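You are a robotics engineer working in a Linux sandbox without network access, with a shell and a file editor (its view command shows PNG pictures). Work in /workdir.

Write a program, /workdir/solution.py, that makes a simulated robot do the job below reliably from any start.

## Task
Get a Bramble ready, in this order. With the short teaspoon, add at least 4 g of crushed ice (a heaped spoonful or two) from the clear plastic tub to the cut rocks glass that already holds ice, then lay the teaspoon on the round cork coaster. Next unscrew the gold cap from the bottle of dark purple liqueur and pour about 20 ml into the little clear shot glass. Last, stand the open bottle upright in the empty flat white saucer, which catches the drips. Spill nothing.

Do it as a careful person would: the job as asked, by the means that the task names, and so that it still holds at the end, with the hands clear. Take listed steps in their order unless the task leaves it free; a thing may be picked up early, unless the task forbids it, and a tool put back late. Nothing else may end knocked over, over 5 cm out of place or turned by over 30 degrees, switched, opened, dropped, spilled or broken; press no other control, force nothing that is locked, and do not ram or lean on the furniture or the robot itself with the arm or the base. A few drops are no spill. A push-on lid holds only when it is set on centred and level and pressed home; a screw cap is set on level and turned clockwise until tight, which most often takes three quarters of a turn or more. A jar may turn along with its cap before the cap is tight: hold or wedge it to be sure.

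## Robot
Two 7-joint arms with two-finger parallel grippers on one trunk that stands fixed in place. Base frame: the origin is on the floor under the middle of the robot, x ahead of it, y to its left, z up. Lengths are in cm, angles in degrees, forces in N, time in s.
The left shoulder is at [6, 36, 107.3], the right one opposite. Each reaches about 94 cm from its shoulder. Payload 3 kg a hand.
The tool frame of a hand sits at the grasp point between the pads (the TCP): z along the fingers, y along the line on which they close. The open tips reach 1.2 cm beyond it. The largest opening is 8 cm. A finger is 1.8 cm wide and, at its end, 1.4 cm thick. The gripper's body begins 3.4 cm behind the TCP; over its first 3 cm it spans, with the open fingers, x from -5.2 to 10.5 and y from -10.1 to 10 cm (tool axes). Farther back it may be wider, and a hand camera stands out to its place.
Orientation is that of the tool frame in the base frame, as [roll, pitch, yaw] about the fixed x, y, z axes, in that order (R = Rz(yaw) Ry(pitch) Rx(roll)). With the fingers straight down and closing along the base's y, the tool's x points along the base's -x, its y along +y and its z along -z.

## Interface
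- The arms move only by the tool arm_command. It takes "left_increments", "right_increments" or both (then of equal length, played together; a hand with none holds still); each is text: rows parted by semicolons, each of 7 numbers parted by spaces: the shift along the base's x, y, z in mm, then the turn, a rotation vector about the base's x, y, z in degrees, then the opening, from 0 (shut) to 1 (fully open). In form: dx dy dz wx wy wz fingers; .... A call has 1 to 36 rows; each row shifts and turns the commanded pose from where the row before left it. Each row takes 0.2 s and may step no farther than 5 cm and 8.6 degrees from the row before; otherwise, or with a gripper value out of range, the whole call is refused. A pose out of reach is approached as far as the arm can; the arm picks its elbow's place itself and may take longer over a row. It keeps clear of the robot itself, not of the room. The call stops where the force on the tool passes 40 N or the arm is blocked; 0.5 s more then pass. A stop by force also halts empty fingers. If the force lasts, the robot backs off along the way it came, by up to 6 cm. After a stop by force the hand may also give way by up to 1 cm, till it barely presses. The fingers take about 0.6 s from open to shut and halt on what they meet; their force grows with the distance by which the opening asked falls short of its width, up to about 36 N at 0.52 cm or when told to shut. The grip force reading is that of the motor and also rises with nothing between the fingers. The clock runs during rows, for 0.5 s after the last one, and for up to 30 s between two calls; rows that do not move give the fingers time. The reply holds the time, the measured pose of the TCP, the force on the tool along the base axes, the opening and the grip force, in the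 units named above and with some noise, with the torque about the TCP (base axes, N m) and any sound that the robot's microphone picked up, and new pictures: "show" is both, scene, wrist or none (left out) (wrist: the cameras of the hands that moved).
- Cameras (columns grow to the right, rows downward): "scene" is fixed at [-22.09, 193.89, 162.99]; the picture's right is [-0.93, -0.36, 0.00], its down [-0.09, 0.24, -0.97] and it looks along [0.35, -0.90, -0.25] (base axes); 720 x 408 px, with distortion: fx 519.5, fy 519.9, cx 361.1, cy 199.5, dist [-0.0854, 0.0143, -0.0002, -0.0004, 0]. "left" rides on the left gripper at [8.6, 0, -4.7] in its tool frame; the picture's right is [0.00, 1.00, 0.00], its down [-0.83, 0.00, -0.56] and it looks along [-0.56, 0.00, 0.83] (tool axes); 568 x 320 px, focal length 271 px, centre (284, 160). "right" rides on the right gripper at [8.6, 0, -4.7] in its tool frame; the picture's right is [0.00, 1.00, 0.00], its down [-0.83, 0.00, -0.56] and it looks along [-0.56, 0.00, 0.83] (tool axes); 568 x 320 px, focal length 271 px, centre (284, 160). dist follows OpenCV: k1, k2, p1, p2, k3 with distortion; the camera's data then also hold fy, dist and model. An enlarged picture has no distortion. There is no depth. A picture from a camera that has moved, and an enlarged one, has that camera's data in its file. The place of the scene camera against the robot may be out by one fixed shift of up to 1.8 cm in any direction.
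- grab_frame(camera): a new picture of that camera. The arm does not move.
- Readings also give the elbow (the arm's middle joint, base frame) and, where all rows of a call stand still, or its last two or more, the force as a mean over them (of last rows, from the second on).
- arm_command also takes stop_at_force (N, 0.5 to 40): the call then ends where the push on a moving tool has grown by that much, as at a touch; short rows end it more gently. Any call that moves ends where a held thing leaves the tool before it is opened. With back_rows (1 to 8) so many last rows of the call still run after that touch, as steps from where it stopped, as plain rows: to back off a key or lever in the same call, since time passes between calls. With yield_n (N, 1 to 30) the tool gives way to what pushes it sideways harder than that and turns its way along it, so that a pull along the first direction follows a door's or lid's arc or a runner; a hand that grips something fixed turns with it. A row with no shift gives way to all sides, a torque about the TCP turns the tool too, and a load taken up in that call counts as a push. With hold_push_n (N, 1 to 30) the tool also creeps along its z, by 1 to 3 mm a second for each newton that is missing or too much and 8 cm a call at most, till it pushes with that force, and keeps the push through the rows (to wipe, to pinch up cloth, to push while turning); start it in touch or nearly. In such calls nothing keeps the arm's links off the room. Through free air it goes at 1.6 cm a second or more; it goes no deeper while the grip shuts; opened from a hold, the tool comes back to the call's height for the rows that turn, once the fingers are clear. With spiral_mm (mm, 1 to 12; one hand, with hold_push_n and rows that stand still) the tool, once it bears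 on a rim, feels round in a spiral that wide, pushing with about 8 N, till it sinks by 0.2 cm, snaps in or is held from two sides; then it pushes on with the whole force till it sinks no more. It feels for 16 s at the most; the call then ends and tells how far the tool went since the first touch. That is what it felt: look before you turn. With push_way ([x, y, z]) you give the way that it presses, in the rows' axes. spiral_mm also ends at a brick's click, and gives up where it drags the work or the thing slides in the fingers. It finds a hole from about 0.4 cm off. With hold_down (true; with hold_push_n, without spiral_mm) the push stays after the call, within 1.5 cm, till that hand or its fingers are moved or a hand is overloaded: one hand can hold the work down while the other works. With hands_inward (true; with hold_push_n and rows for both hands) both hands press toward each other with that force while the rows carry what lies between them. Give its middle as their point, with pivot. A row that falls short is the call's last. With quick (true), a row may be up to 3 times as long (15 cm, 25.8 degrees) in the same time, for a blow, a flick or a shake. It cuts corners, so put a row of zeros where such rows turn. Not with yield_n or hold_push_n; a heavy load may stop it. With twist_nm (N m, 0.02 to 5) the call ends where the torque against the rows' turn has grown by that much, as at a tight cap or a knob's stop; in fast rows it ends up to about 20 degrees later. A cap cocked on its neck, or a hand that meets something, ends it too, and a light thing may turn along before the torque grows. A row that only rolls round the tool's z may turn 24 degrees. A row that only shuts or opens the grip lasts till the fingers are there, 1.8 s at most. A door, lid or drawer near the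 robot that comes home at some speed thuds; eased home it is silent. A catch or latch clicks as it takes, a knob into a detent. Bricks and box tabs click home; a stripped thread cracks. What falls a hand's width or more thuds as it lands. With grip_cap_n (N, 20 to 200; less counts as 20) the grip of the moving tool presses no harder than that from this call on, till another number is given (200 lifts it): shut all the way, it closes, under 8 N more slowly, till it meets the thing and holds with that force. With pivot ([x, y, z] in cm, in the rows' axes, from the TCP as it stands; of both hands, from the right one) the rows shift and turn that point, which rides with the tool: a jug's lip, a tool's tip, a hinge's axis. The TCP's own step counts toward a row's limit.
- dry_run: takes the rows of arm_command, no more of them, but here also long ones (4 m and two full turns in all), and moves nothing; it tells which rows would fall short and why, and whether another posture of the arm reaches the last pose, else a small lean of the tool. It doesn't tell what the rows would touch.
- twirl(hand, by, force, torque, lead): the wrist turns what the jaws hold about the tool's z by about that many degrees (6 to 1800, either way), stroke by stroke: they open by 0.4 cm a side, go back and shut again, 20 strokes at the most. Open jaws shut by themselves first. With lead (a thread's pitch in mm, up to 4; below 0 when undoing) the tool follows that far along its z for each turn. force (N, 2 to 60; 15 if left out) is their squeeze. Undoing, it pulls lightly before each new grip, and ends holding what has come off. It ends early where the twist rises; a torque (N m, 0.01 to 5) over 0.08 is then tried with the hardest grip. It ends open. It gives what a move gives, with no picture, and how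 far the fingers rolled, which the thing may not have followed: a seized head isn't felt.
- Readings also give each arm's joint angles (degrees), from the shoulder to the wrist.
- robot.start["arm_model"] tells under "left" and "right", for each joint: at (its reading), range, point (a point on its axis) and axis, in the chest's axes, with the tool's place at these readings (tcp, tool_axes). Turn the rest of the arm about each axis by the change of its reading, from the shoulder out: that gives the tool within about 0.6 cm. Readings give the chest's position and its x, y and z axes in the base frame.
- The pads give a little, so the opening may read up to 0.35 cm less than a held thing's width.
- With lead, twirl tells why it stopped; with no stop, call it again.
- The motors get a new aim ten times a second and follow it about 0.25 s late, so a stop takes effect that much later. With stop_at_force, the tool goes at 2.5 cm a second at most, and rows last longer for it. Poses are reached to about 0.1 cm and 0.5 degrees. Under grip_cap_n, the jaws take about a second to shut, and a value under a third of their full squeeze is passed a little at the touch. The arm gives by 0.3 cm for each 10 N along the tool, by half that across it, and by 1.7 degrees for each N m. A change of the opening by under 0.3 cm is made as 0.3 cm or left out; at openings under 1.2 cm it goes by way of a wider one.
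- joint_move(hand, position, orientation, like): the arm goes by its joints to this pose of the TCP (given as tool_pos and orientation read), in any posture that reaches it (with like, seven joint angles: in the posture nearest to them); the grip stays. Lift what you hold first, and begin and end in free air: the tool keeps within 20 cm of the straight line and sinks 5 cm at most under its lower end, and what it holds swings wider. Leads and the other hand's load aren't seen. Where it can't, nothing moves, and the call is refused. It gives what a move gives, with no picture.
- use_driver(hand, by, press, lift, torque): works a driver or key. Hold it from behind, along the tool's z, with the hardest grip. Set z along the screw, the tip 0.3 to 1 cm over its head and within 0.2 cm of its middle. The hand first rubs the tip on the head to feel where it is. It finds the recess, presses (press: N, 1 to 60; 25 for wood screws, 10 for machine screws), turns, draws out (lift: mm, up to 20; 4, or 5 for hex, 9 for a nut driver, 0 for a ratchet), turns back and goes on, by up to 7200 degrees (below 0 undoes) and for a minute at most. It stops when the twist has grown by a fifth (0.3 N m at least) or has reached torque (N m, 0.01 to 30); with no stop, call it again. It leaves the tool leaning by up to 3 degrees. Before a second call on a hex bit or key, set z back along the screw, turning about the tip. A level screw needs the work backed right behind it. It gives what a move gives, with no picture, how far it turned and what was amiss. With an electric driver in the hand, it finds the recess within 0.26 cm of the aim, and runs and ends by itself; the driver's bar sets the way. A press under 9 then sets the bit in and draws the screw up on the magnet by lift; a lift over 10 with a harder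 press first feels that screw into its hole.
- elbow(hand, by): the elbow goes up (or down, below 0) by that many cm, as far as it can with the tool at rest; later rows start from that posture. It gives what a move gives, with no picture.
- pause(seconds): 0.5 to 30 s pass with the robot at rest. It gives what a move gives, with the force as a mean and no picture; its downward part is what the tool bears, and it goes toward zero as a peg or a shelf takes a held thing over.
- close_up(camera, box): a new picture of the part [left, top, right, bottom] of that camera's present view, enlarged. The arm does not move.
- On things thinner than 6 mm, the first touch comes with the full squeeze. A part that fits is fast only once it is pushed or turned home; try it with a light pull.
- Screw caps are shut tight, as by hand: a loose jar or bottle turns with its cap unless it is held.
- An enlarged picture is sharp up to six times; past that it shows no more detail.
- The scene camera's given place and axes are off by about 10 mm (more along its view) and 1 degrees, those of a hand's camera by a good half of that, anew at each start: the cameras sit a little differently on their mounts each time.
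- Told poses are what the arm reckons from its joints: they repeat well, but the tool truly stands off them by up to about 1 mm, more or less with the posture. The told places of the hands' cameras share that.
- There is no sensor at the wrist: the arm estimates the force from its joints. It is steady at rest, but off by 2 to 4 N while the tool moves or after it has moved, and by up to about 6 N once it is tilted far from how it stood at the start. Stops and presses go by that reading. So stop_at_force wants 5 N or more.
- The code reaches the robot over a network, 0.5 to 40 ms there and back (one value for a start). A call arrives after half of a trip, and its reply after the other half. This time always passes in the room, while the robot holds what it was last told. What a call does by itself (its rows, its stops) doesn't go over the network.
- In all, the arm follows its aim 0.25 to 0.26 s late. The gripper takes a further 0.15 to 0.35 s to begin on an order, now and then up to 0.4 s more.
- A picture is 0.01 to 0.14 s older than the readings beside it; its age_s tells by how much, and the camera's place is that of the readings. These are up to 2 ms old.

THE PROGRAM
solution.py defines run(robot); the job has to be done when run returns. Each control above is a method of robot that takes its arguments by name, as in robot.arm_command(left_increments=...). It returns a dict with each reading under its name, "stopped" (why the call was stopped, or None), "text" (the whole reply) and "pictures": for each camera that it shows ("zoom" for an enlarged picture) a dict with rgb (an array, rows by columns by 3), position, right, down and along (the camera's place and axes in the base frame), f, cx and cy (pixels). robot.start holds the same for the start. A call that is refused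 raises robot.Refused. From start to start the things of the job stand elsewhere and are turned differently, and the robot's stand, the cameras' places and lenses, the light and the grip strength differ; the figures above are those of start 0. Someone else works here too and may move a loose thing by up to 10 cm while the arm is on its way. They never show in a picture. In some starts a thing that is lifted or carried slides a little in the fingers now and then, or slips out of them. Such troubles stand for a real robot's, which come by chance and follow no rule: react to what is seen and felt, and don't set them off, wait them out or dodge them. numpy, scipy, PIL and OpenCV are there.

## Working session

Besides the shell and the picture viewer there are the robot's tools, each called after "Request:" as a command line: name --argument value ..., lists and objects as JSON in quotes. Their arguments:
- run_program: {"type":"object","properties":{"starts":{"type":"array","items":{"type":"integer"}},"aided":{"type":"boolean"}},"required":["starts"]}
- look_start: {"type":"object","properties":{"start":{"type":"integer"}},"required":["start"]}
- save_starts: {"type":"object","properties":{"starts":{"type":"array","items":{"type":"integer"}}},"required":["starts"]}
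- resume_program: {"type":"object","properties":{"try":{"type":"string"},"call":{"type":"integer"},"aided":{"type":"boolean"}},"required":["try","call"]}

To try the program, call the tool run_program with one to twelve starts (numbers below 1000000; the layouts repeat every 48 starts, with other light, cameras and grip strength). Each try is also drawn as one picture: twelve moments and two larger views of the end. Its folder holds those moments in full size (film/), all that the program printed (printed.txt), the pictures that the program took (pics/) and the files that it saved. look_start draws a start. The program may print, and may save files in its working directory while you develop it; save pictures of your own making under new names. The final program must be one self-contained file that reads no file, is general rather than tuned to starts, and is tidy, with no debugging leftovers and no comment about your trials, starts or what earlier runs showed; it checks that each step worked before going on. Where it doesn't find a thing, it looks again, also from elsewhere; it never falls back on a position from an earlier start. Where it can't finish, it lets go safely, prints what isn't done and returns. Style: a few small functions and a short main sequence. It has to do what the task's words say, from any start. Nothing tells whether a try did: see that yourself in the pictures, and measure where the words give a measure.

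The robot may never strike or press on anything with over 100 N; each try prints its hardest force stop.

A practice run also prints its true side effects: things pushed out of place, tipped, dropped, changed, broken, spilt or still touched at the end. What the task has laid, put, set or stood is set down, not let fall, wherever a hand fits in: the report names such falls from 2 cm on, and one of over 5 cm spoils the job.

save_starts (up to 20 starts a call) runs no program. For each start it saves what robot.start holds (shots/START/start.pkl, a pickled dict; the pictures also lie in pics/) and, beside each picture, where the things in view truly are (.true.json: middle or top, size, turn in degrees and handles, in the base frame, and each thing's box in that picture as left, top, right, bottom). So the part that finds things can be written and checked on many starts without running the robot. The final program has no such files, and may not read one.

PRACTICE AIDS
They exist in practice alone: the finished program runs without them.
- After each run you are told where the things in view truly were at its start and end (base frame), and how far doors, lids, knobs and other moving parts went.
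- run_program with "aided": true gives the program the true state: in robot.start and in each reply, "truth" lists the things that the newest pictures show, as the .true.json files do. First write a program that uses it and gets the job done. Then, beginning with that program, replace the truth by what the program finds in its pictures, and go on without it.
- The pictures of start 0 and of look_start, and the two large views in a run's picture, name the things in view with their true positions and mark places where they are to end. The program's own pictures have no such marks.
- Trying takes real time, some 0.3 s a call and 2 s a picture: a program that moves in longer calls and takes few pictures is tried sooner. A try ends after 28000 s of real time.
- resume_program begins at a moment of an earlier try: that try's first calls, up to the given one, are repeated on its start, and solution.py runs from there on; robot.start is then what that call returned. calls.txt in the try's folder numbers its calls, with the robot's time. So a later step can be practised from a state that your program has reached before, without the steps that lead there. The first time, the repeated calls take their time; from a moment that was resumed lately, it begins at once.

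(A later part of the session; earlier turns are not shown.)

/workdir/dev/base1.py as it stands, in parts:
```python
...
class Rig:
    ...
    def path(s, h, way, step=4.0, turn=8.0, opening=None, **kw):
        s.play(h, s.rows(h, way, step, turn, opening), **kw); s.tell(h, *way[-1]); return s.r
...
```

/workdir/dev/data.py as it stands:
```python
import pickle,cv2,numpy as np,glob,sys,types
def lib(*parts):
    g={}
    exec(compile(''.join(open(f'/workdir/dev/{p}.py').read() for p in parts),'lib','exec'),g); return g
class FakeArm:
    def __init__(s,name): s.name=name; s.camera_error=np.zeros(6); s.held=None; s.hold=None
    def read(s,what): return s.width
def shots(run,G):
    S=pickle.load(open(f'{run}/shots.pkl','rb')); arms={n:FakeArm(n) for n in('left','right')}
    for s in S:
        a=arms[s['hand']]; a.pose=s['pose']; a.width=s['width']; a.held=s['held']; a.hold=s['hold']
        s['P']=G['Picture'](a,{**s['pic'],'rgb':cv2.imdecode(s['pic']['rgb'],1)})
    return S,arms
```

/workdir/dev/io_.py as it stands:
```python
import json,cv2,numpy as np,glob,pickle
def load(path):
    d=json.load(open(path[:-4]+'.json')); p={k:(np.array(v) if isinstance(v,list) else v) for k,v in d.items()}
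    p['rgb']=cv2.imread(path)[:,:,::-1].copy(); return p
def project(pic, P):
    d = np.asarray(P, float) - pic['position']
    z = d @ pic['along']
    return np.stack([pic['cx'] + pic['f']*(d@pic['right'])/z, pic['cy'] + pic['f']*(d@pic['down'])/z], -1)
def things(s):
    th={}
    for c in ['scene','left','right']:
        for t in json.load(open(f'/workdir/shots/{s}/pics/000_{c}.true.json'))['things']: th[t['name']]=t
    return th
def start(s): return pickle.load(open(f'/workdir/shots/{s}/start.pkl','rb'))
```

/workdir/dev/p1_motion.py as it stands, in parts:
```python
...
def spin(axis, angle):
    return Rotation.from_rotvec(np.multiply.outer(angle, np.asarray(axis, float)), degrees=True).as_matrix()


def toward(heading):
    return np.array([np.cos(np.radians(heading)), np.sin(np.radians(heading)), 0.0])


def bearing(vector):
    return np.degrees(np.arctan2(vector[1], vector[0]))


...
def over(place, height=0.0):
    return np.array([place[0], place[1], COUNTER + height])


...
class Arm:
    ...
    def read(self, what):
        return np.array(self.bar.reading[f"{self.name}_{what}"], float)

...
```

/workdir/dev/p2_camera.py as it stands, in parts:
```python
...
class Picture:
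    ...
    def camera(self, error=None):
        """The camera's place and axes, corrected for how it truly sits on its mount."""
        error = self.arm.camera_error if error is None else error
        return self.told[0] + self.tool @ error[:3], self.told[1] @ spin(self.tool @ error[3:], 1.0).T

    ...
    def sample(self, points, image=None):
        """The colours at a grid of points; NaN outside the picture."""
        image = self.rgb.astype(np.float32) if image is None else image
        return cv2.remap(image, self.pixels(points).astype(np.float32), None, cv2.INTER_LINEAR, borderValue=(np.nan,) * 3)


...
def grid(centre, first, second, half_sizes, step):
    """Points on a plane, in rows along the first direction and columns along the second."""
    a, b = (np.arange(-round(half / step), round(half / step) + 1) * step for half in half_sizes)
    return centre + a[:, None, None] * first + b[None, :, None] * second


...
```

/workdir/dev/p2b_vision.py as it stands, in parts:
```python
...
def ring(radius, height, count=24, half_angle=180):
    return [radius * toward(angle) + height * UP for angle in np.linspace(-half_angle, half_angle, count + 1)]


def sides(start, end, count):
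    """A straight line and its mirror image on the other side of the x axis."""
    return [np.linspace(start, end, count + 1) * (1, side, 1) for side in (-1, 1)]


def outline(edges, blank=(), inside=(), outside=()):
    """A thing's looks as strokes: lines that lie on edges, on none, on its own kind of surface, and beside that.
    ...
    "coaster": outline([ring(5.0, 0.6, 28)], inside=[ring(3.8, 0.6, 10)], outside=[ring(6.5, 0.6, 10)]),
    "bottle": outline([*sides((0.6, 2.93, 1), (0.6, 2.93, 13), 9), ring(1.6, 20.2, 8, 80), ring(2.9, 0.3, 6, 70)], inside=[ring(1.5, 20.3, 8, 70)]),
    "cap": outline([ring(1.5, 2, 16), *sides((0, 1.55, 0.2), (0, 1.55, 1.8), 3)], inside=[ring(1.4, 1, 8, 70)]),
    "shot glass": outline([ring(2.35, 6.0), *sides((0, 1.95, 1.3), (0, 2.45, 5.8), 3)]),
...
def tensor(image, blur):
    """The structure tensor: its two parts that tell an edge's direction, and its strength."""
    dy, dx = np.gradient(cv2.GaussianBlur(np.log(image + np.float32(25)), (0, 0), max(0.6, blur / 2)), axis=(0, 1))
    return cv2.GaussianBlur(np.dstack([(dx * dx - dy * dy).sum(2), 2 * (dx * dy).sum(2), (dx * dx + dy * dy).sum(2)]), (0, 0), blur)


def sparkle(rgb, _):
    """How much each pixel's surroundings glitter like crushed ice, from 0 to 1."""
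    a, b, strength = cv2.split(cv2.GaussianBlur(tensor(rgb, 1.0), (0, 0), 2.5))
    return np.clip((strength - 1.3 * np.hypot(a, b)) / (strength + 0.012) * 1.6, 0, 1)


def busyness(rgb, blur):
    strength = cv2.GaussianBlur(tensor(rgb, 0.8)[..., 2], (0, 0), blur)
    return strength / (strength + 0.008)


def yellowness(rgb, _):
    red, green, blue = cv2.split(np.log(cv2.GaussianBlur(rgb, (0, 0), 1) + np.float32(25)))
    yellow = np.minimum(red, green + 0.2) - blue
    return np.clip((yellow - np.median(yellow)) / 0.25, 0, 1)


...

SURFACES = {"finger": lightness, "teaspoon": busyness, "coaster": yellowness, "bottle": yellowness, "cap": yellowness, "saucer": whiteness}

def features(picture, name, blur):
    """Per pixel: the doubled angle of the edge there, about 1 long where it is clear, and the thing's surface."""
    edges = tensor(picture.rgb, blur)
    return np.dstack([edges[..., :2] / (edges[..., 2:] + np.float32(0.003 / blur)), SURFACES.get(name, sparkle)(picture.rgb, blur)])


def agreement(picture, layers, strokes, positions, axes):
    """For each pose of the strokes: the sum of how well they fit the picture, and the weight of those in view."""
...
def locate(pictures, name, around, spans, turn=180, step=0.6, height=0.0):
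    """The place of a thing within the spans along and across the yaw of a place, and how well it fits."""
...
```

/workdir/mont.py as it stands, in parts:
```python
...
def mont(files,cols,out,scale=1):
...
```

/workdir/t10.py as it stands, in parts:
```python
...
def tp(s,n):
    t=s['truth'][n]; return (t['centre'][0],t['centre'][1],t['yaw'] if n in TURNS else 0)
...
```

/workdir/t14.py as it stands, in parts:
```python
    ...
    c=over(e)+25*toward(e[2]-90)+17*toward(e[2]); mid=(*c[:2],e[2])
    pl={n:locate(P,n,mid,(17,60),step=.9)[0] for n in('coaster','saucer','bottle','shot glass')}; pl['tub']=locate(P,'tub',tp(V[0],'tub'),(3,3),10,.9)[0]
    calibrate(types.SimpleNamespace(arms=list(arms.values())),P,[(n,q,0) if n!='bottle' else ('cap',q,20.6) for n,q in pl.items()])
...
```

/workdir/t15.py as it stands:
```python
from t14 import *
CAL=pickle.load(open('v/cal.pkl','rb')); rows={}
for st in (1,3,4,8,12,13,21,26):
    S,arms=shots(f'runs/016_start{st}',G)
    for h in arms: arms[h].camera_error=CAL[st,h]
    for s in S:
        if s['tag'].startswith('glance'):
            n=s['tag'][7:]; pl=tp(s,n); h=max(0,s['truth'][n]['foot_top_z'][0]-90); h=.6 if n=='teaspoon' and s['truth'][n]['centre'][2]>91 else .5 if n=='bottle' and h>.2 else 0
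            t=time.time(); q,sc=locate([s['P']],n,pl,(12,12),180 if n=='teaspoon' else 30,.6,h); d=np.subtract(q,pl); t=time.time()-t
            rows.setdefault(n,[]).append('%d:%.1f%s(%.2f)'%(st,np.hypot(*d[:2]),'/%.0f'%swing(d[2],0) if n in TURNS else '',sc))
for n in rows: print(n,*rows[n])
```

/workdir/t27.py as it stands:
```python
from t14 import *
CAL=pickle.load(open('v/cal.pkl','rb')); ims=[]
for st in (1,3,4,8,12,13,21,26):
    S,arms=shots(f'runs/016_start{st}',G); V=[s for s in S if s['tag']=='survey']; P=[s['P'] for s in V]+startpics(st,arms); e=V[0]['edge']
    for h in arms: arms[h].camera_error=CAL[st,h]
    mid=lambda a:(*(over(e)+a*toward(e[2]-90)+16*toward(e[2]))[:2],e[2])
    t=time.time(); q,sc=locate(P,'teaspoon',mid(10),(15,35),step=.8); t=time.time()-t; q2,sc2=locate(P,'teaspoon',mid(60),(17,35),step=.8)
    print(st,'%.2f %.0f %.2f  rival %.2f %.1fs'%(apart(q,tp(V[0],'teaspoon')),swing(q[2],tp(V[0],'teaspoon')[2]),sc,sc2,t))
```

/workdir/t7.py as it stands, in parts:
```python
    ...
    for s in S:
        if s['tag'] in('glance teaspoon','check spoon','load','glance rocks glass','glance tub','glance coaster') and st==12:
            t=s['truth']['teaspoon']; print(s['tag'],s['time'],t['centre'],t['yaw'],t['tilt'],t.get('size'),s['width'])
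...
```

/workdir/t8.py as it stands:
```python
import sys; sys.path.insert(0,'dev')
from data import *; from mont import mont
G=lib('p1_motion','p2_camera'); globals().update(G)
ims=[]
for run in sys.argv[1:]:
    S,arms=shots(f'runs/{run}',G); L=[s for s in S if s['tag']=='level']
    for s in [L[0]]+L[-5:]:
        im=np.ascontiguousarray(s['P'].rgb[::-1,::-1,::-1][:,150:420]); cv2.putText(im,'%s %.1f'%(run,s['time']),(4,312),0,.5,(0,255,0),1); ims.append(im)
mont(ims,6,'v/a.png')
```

View /workdir/v/a.png

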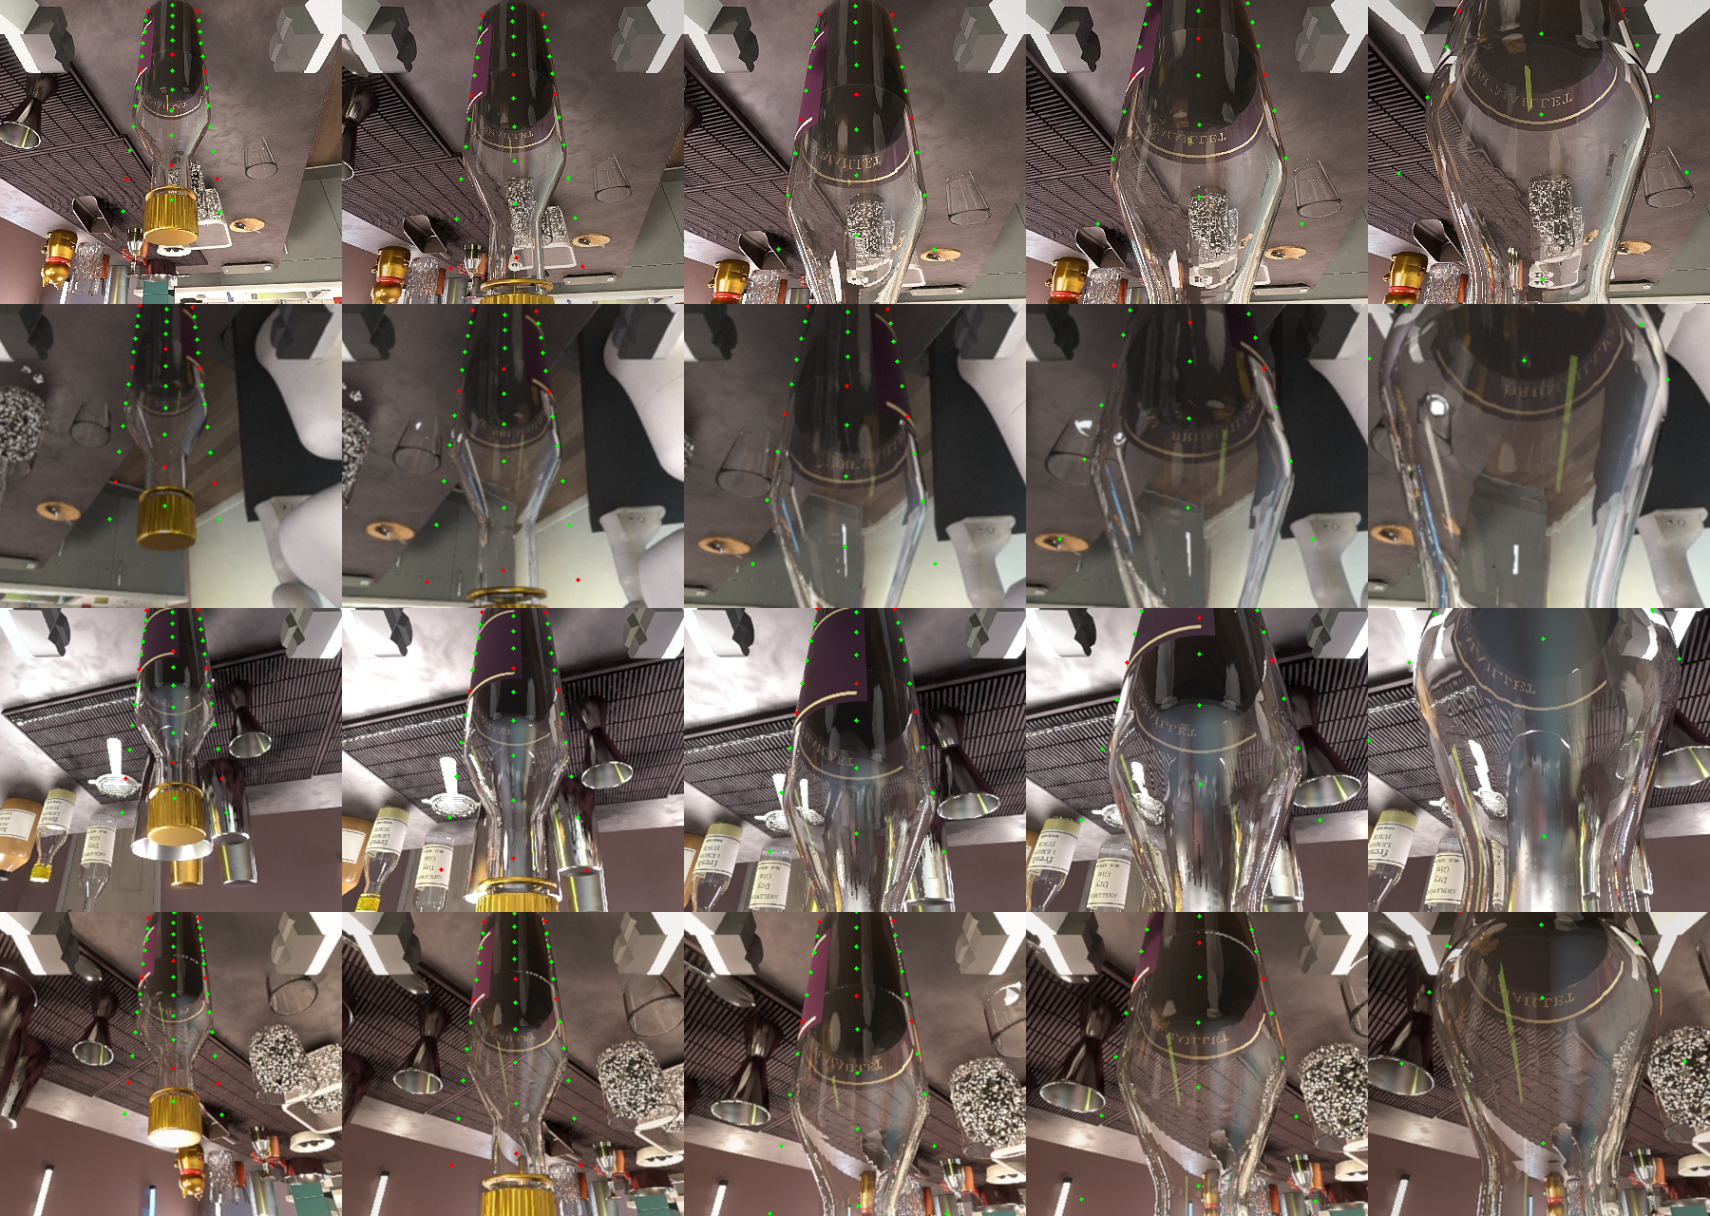

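```bash
cd /workdir; cat > t29.py <<'E'
from t14 import *
CAL=pickle.load(open('v/cal.pkl','rb')); D=[]
for st in (3,8,12,21):
    S,arms=shots(f'runs/016_start{st}',G)
    for h in arms: arms[h].camera_error=CAL[st,h]
    D+=[(st,s) for s in S if s['tag']=='glance bottle'][:4]
    D+=[(st,s) for s in S if s['tag']=='survey' and s['hand']=='right'][:2]
F=[features(s['P'],'bottle',1.0) for _,s in D]
def sc(lines):
    st=outline(lines); T=np.zeros(2)
    for (_,s),f in zip(D,F):
        pl=tp(s,'bottle'); A=spin(UP,bearing(s['P'].camera()[0]-over(pl)))
        T+=np.ravel(agreement(s['P'],f,st,over(pl)[None],A[None]))
    return T[0]/max(T[1],1)
def prof(a,b,n,t=76): return sides(a[0]*toward(t)+a[1]*UP,b[0]*toward(t)+b[1]*UP,n)
def best(name,f,*ranges):
    R=sorted(((sc(f(*v)),v) for v in product(*ranges)),reverse=True); print(name,*['%.2f %s'%(a,np.array(b)) for a,b in R[:4]],sep=' | ')
A=np.arange
best('body',lambda r,t:prof((r,1),(r,12.5),8,t),A(2.8,3.15,.05),(65,70,75,80,85))
best('shoulder',lambda z0,z1,t:prof((2.8,z0),(1.5,z1),5,t),A(12.6,14.6,.2),A(15.4,18,.2),(76,90,100))
best('neck',lambda r:prof((r,17.5),(r,19.8),4,82),A(1.1,1.6,.05))
best('ring',lambda r,z:[ring(r,z,8,70)],A(1.4,1.75,.1),A(19.6,21,.1))
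best('top',lambda r,z:[ring(r,z,16)],A(1.3,1.7,.05),A(22.2,23,.1))
best('capside',lambda r:prof((r,20.8),(r,22.4),3,82),A(1.3,1.7,.05))
best('foot',lambda r,z:[ring(r,z,6,70)],A(2.7,3.1,.1),A(0,.8,.1))
E
python3 t29.py
```

```text
body | 0.64 [ 3. 70.] | 0.64 [ 2.95 70.  ] | 0.64 [ 3. 75.] | 0.63 [ 2.95 75.  ]
shoulder | 0.68 [ 14.2  16.8 100. ] | 0.67 [ 14.2  16.6 100. ] | 0.67 [ 14.4  16.6 100. ] | 0.66 [ 14.4  16.8 100. ]
neck | 0.51 [1.1] | 0.49 [1.15] | 0.46 [1.2] | 0.42 [1.25]
ring | 0.64 [ 1.5 20.4] | 0.62 [ 1.4 20.4] | 0.61 [ 1.4 20.3] | 0.59 [ 1.6 20.4]
top | 0.59 [ 1.45 22.8 ] | 0.59 [ 1.4 22.8] | 0.58 [ 1.5 22.8] | 0.57 [ 1.35 22.8 ]
capside | 0.65 [1.5] | 0.63 [1.55] | 0.62 [1.45] | 0.57 [1.4]
foot | 0.70 [2.9 0.3] | 0.70 [3.  0.5] | 0.70 [3.  0.4] | 0.69 [3.  0.6]
```

```bash
cd /workdir; python3 - <<'E'
p='dev/p2b_vision.py'; s=open(p).read()
i=s.index('    "bottle": outline('); j=s.index('    "cap": outline(')
s=s[:i]+'''    "bottle": outline([*sides((0.9, 2.86, 1), (0.9, 2.86, 12.5), 9), *sides((-0.5, 2.76, 14.2), (-0.26, 1.48, 16.8), 5), ring(2.95, 0.4, 6, 70),
                       ring(1.5, 20.4, 8, 70), ring(1.45, 22.7, 10)], inside=[ring(1.5, 20.4, 4, 70), ring(1.5, 22, 4, 70)]),
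'''+s[j:]
s=s.replace('''def busyness(rgb, blur):
    strength = cv2.GaussianBlur(tensor(rgb, 0.8)[..., 2], (0, 0), blur)
    return strength / (strength + 0.008)
''','''def steeliness(rgb, blur):
    strength = cv2.GaussianBlur(tensor(rgb, 0.8)[..., 2], (0, 0), blur)
    return strength / (strength + 0.008) * (1 - yellowness(rgb, blur))
''').replace('"teaspoon": busyness','"teaspoon": steeliness')
open(p,'w').write(s)
E
python3 -c "
import sys; sys.path.insert(0,'dev')
from io_ import things; T=things(3); print(T['lid'],T['blackberry liqueur bottle'])"
python3 t15.py | grep -E "^(teas|bott)" & python3 t27.py; wait
```

```text
{'name': 'lid', 'centre': [62.0, -19.7, 111.6], 'size': [3.1, 3.1, 2.0], 'yaw': 141.0, 'tilt': 0, 'foot_top_z': [110.6, 112.6], 'box': [341, 103, 379, 141]} {'name': 'blackberry liqueur bottle', 'centre': [62.0, -19.7, 101.1], 'size': [6.0, 6.0, 22.3], 'yaw': 141.0, 'tilt': 0, 'foot_top_z': [90.0, 112.3], 'box': [310, 42, 371, 120]}
teaspoon 1:0.1/2(0.62) 1:0.1/2(0.52) 1:0.1/1(0.57) 1:0.3/1(0.61) 1:0.2/1(0.54) 1:0.1/1(0.58) 3:0.1/1(0.60) 3:0.1/1(0.57) 3:0.3/2(0.60) 3:0.2/0(0.55) 3:0.1/1(0.49) 4:0.3/1(0.57) 4:0.3/0(0.57) 4:0.1/1(0.65) 4:0.1/0(0.70) 8:0.1/1(0.56) 8:0.1/1(0.60) 8:0.3/1(0.50) 12:1.0/4(0.59) 12:0.4/3(0.52) 12:0.1/4(0.54) 12:0.2/2(0.59) 12:0.2/6(0.42) 13:0.1/1(0.62) 13:0.2/1(0.58) 21:0.4/1(0.59) 21:0.3/1(0.67) 21:0.3/1(0.47) 26:0.2/3(0.58) 26:0.5/1(0.46) 26:0.7/5(0.50) 26:0.1/0(0.56)
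bottle 3:0.4(0.68) 3:0.1(0.73) 3:0.1(0.48) 3:0.3(0.43) 3:0.1(0.66) 8:0.1(0.69) 8:0.3(0.50) 8:0.7(0.37) 8:0.3(0.30) 12:0.1(0.78) 12:0.3(0.71) 12:0.2(0.49) 12:5.1(0.35) 21:0.0(0.67) 21:0.1(0.67) 21:0.2(0.46) 21:1.5(0.40)
1 0.10 0 0.38  rival 0.40 21.0s
3 0.04 1 0.46  rival 0.41 13.9s
4 0.21 1 0.44  rival 0.41 5.9s
8 0.05 0 0.43  rival 0.36 5.3s
12 43.49 138 0.35  rival 0.43 5.8s
13 0.09 2 0.38  rival 0.42 5.2s
21 0.20 0 0.50  rival 0.39 6.2s
26 0.83 6 0.38  rival 0.41 6.1s
```

```bash
cd /workdir; cat > t30.py <<'E'
from t14 import *
CAL=pickle.load(open('v/cal.pkl','rb')); ims=[]
for st in (1,3,4,8,12,13,21,26):
    S,arms=shots(f'runs/016_start{st}',G)
    for h in arms: arms[h].camera_error=CAL[st,h]
    for s in [s for s in S if s['tag'] in('glance rocks glass','load')][:4]:
        P=s['P']; p,R=s['pose']; pos,axes=p+R@s['hold'][0],R@s['hold'][1]
        pts=grid(pos+axes@[4.65,0,1.2],axes[:,0],axes[:,1],(3,2),.025)
        im=np.nan_to_num(P.sample(pts)).astype(np.uint8)[...,::-1].copy()
        inner=grid(pos+axes@[4.65,0,1.2],axes[:,0],axes[:,1],(1.4,.8),.1)
        v=np.nanmean(P.sample(inner,sparkle(P.rgb,0)))
        cv2.putText(im,'%d %s %.2f'%(st,s['tag'][:1],v),(4,230),0,.6,(0,255,0),2); ims.append(im)
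mont(ims,10,'v/a.png',1)
E
python3 t30.py
```

```text
(no output)
```

View /workdir/v/a.png

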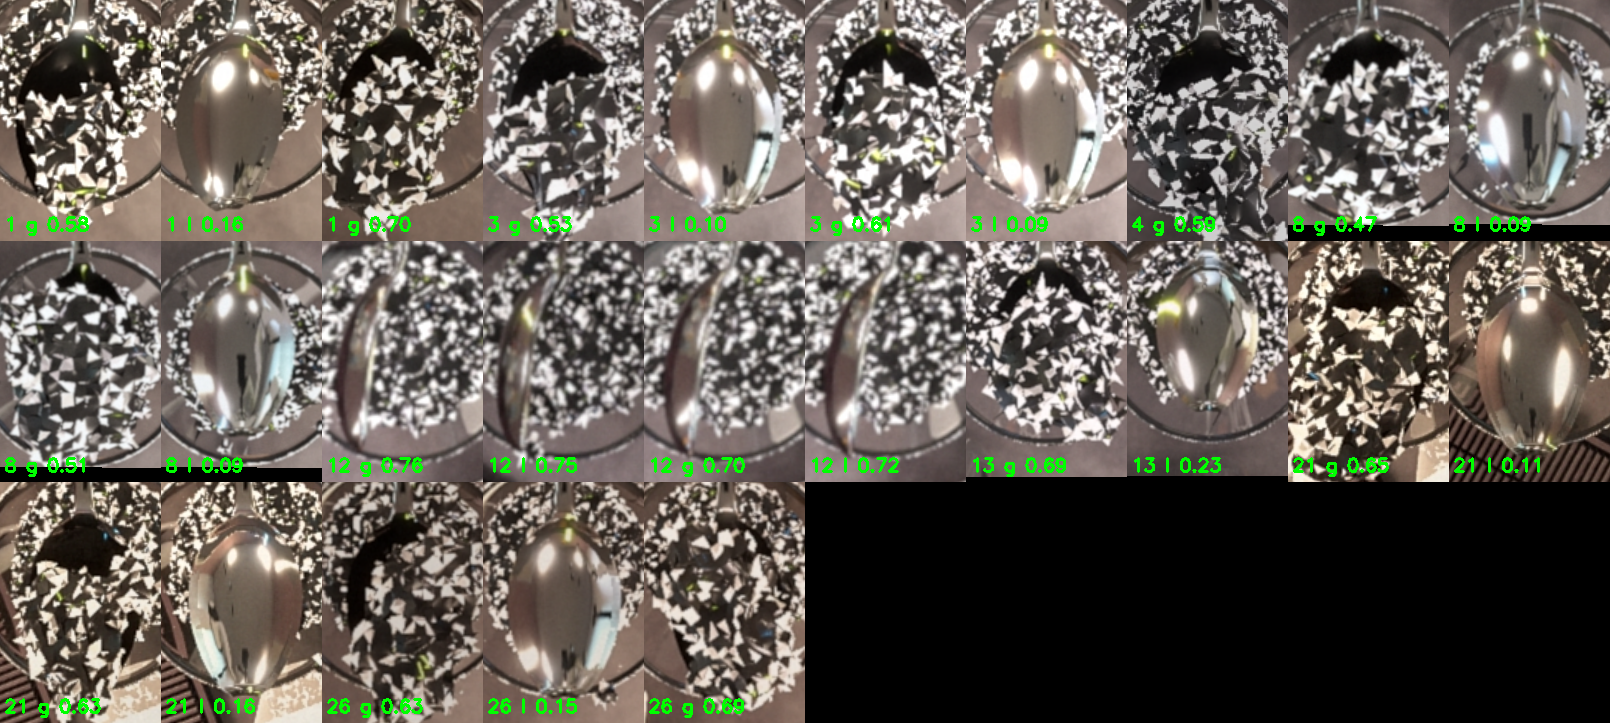

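```bash
cd /workdir; python3 t8.py 013_start0 016_start3 016_start8 016_start12 016_start21; grep -h "^pour" runs/016_start*/printed.txt runs/013_start0/printed.txt | cut -c1-600
```

```text
pour 86.5:0.01/0.04/0.0 86.7:0.05/0.08/0.0 86.9:0.16/0.22/11.1 86.9:0.19/0.25/14.3 86.9:0.22/0.19/15.1 87.1:0.26/0.24/17.2 87.1:0.26/0.25/19.8 final (np.float64(0.2538634262316735), np.float32(0.24435613), np.float64(20.223386632761194))
pour 87.0:0.01/0.04/0.0 87.2:0.14/0.13/2.4 87.2:0.22/0.14/13.5 final (np.float64(0.25201426495839385), np.float32(0.14947566), np.float64(15.522175975307837))
pour 87.0:0.03/0.05/0.0 87.2:0.16/0.11/2.7 87.2:0.28/0.09/17.2 final (np.float64(0.3039228635583146), np.float32(0.0789543), 0)
pour 85.0:0.01/0.04/0.0 85.2:0.09/0.09/6.2 85.2:0.18/0.12/11.5 85.2:0.18/0.14/8.1 85.4:0.22/0.22/3.8 85.6:0.28/0.24/7.0 85.6:0.34/0.23/9.9 85.6:0.40/0.23/12.7 85.6:0.43/0.24/15.1 85.6:0.43/0.24/17.6 final (np.float64(0.4401003830405495), np.float32(0.23156306), np.float64(17.19906089396162))
```

View /workdir/v/a.png

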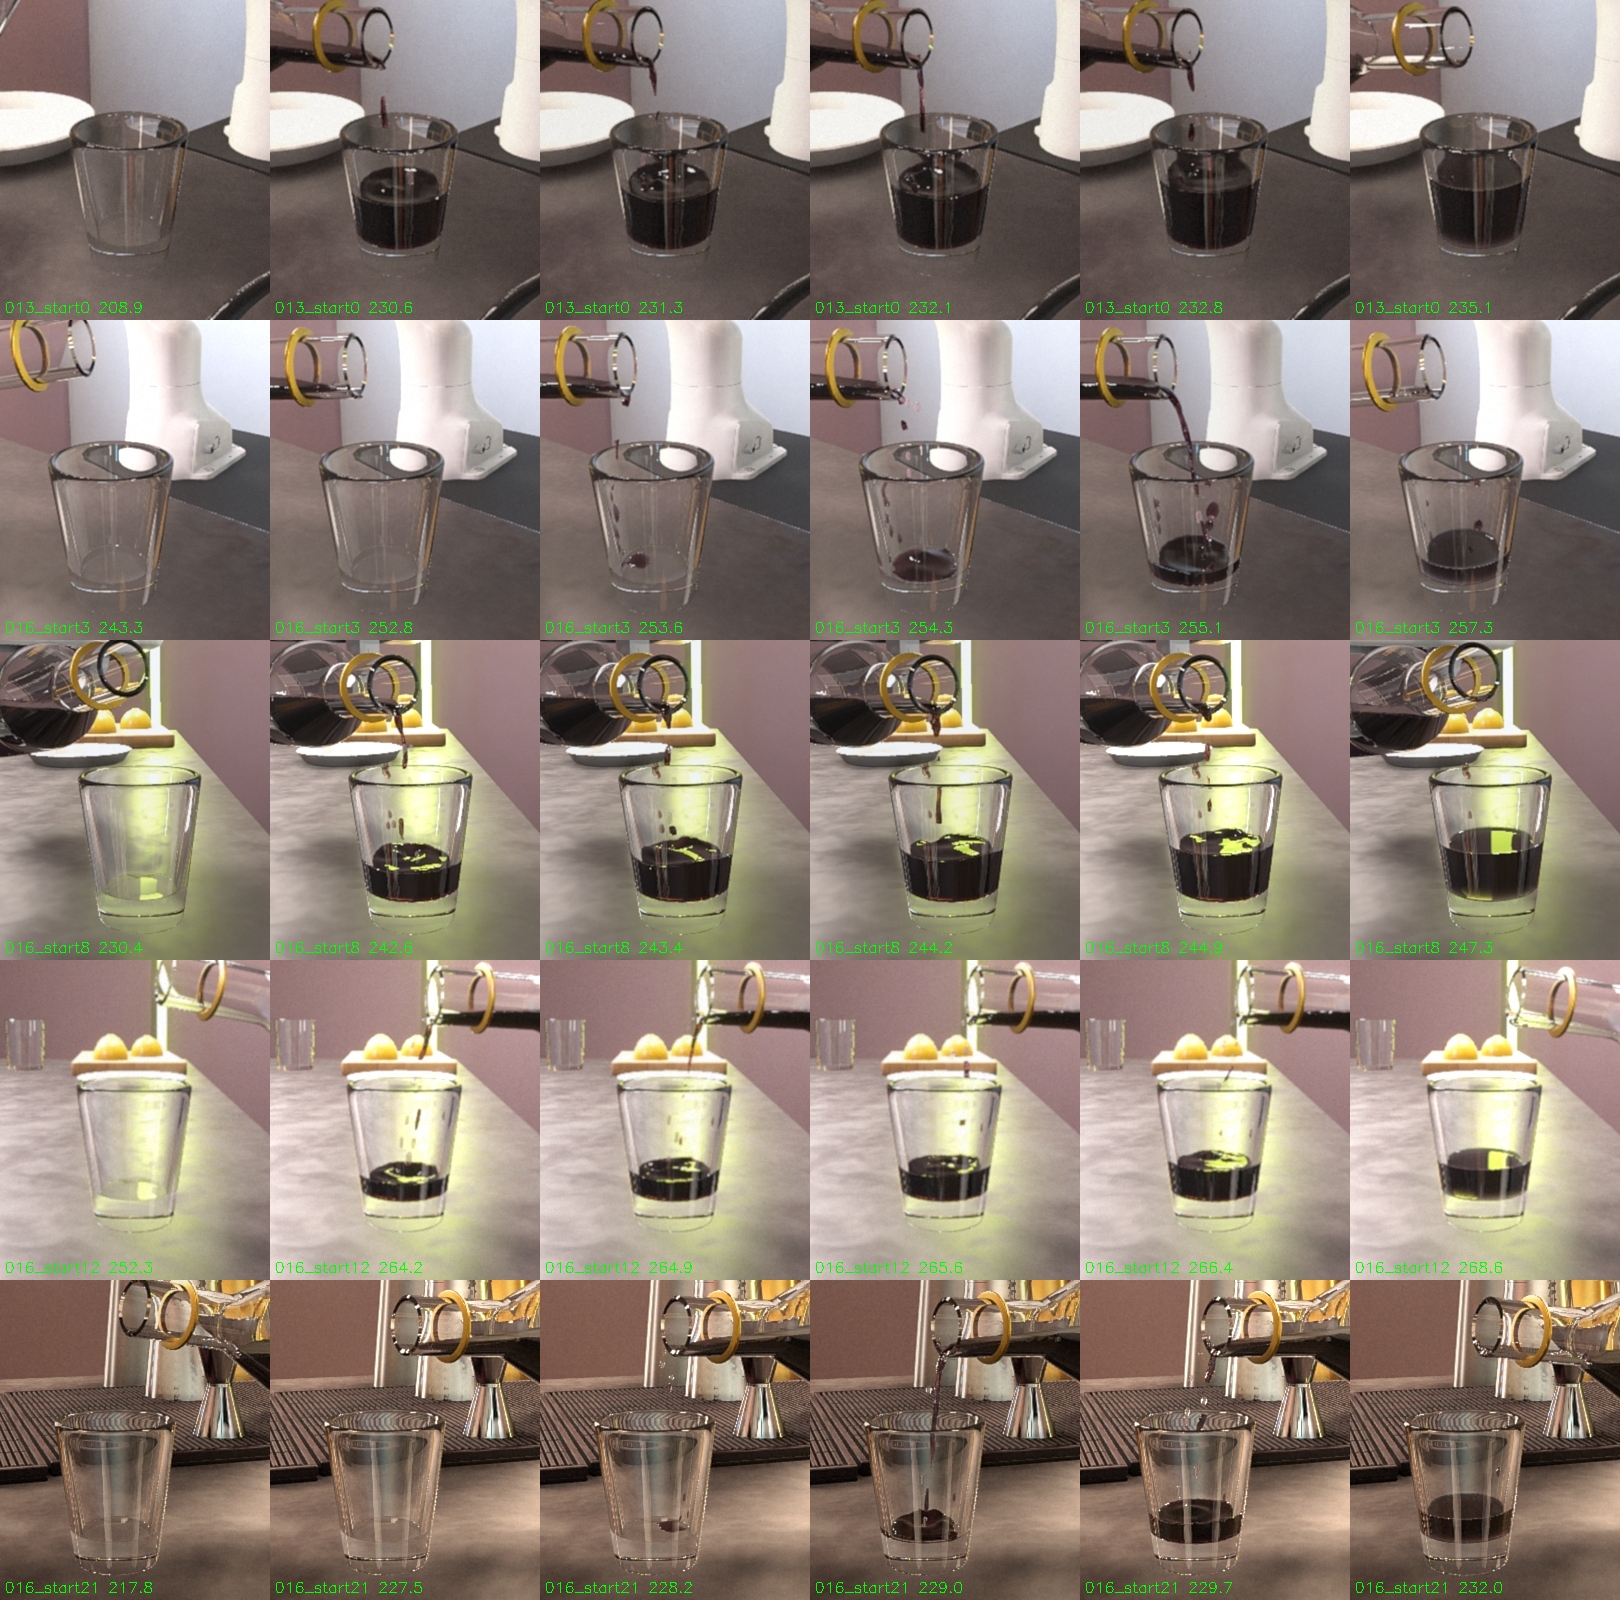

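```bash
cd /workdir; cat > t31.py <<'E'
from t14 import *
CAL=pickle.load(open('v/cal.pkl','rb')); ims=[]
z=np.arange(0.6,5.4,.04); TH=np.arange(-80,81,2)
for run,st in (('013_start0',0),('016_start3',3),('016_start8',8),('016_start12',12),('016_start21',21)):
    S,arms=shots(f'runs/{run}',G)
    for h in arms: arms[h].camera_error=CAL.get((st,h),np.zeros(6))
    L=[s for s in S if s['tag']=='level']; ref=L[0]['P']; g0=tp(L[0],'shot glass')
    g,sc=locate([ref],'shot glass',g0,(2,2),step=.3); h=bearing(ref.camera()[0]-over(g))
    print(run,np.subtract(g,g0)[:2],'%.2f'%sc,'dist %.0f'%np.linalg.norm(ref.camera()[0]-over(g,3)),'height %.1f'%(ref.camera()[0][2]-90))
    W=np.array([[over(g,zz)+(1.8+.108*zz)*toward(h+t) for t in TH] for zz in z])
    lg=lambda P:np.log(P.sample(W).mean(2)+10)
    before=lg(ref); out=[]
    for s in L[-8:]:
        d=before-lg(s['P']); side=(abs(TH)>=50)&(abs(TH)<=66)
        dark=np.clip(d[:,side],0,.6).mean(1); cs=np.cumsum((dark-.25)*(z>1.55)); k=cs.argmax(); lv=z[k] if cs[k]>0 else 1.55
        lo=z[np.cumsum(dark-.25).argmin()] if 0 else z[np.cumsum((dark-.25)[:k+1]).argmin()]
        dep=lv-1.55; out.append('%.2f-%.2f %.1fml w%.2f'%(lo,lv,np.pi*dep*(1.6+.065*dep)**2,(d[(z>1.4)&(z<2.8)]>.35).mean()))
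        im=np.dstack([np.clip(220-d*200,0,255)]*3).astype(np.uint8); im[k,::3]=(0,0,255); im[:,[7,15,-8,-16]]=im[:,[7,15,-8,-16]]//2+np.uint8([0,100,0]); ims.append(im[::-1])
    print('   ',*out,sep=' | ')
mont(ims,8,'v/a.png',2.2)
E
python3 t31.py
```

```text
013_start0 [0.53 0.53] 0.53 dist 22 height 12.7
    | 0.60-1.55 0.0ml w0.32 | 0.60-1.55 0.0ml w0.31 | 0.60-1.55 0.0ml w0.32 | 0.60-1.55 0.0ml w0.31 | 0.60-1.55 0.0ml w0.32 | 0.60-1.55 0.0ml w0.32 | 0.60-1.55 0.0ml w0.32 | 0.60-1.55 0.0ml w0.26
016_start3 [-0.1  -0.13] 0.79 dist 22 height 12.7
    | 0.60-1.55 0.0ml w0.00 | 0.60-1.55 0.0ml w0.00 | 0.60-1.55 0.0ml w0.00 | 0.60-1.55 0.0ml w0.00 | 0.60-1.55 0.0ml w0.04 | 0.60-1.55 0.0ml w0.33 | 1.36-1.96 3.4ml w0.57 | 1.52-2.24 5.9ml w0.51
016_start8 [-0.3  -0.03] 0.74 dist 22 height 9.5
    | 1.32-1.84 2.4ml w0.50 | 1.32-1.84 2.4ml w0.56 | 1.32-2.20 5.5ml w0.65 | 1.32-2.56 8.8ml w0.77 | 1.32-2.88 11.9ml w0.86 | 1.32-3.08 13.9ml w0.86 | 1.32-3.28 15.9ml w0.85 | 1.44-3.32 16.4ml w0.80
016_start12 [ 0.27 -1.33] 0.53 dist 25 height 8.9
    | 0.60-1.55 0.0ml w0.00 | 0.60-1.55 0.0ml w0.15 | 1.00-1.56 0.1ml w0.45 | 1.00-1.88 2.7ml w0.60 | 1.00-2.04 4.1ml w0.73 | 1.00-2.24 5.9ml w0.82 | 1.00-2.52 8.4ml w0.85 | 1.08-2.48 8.1ml w0.86
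016_start21 [-0.07  0.13] 0.55 dist 31 height 11.6
    | 0.60-1.55 0.0ml w0.00 | 0.60-1.55 0.0ml w0.00 | 0.60-1.55 0.0ml w0.00 | 0.60-1.55 0.0ml w0.00 | 0.60-1.55 0.0ml w0.03 | 0.60-1.55 0.0ml w0.32 | 1.44-2.28 6.2ml w0.57 | 1.60-2.48 8.1ml w0.57
```

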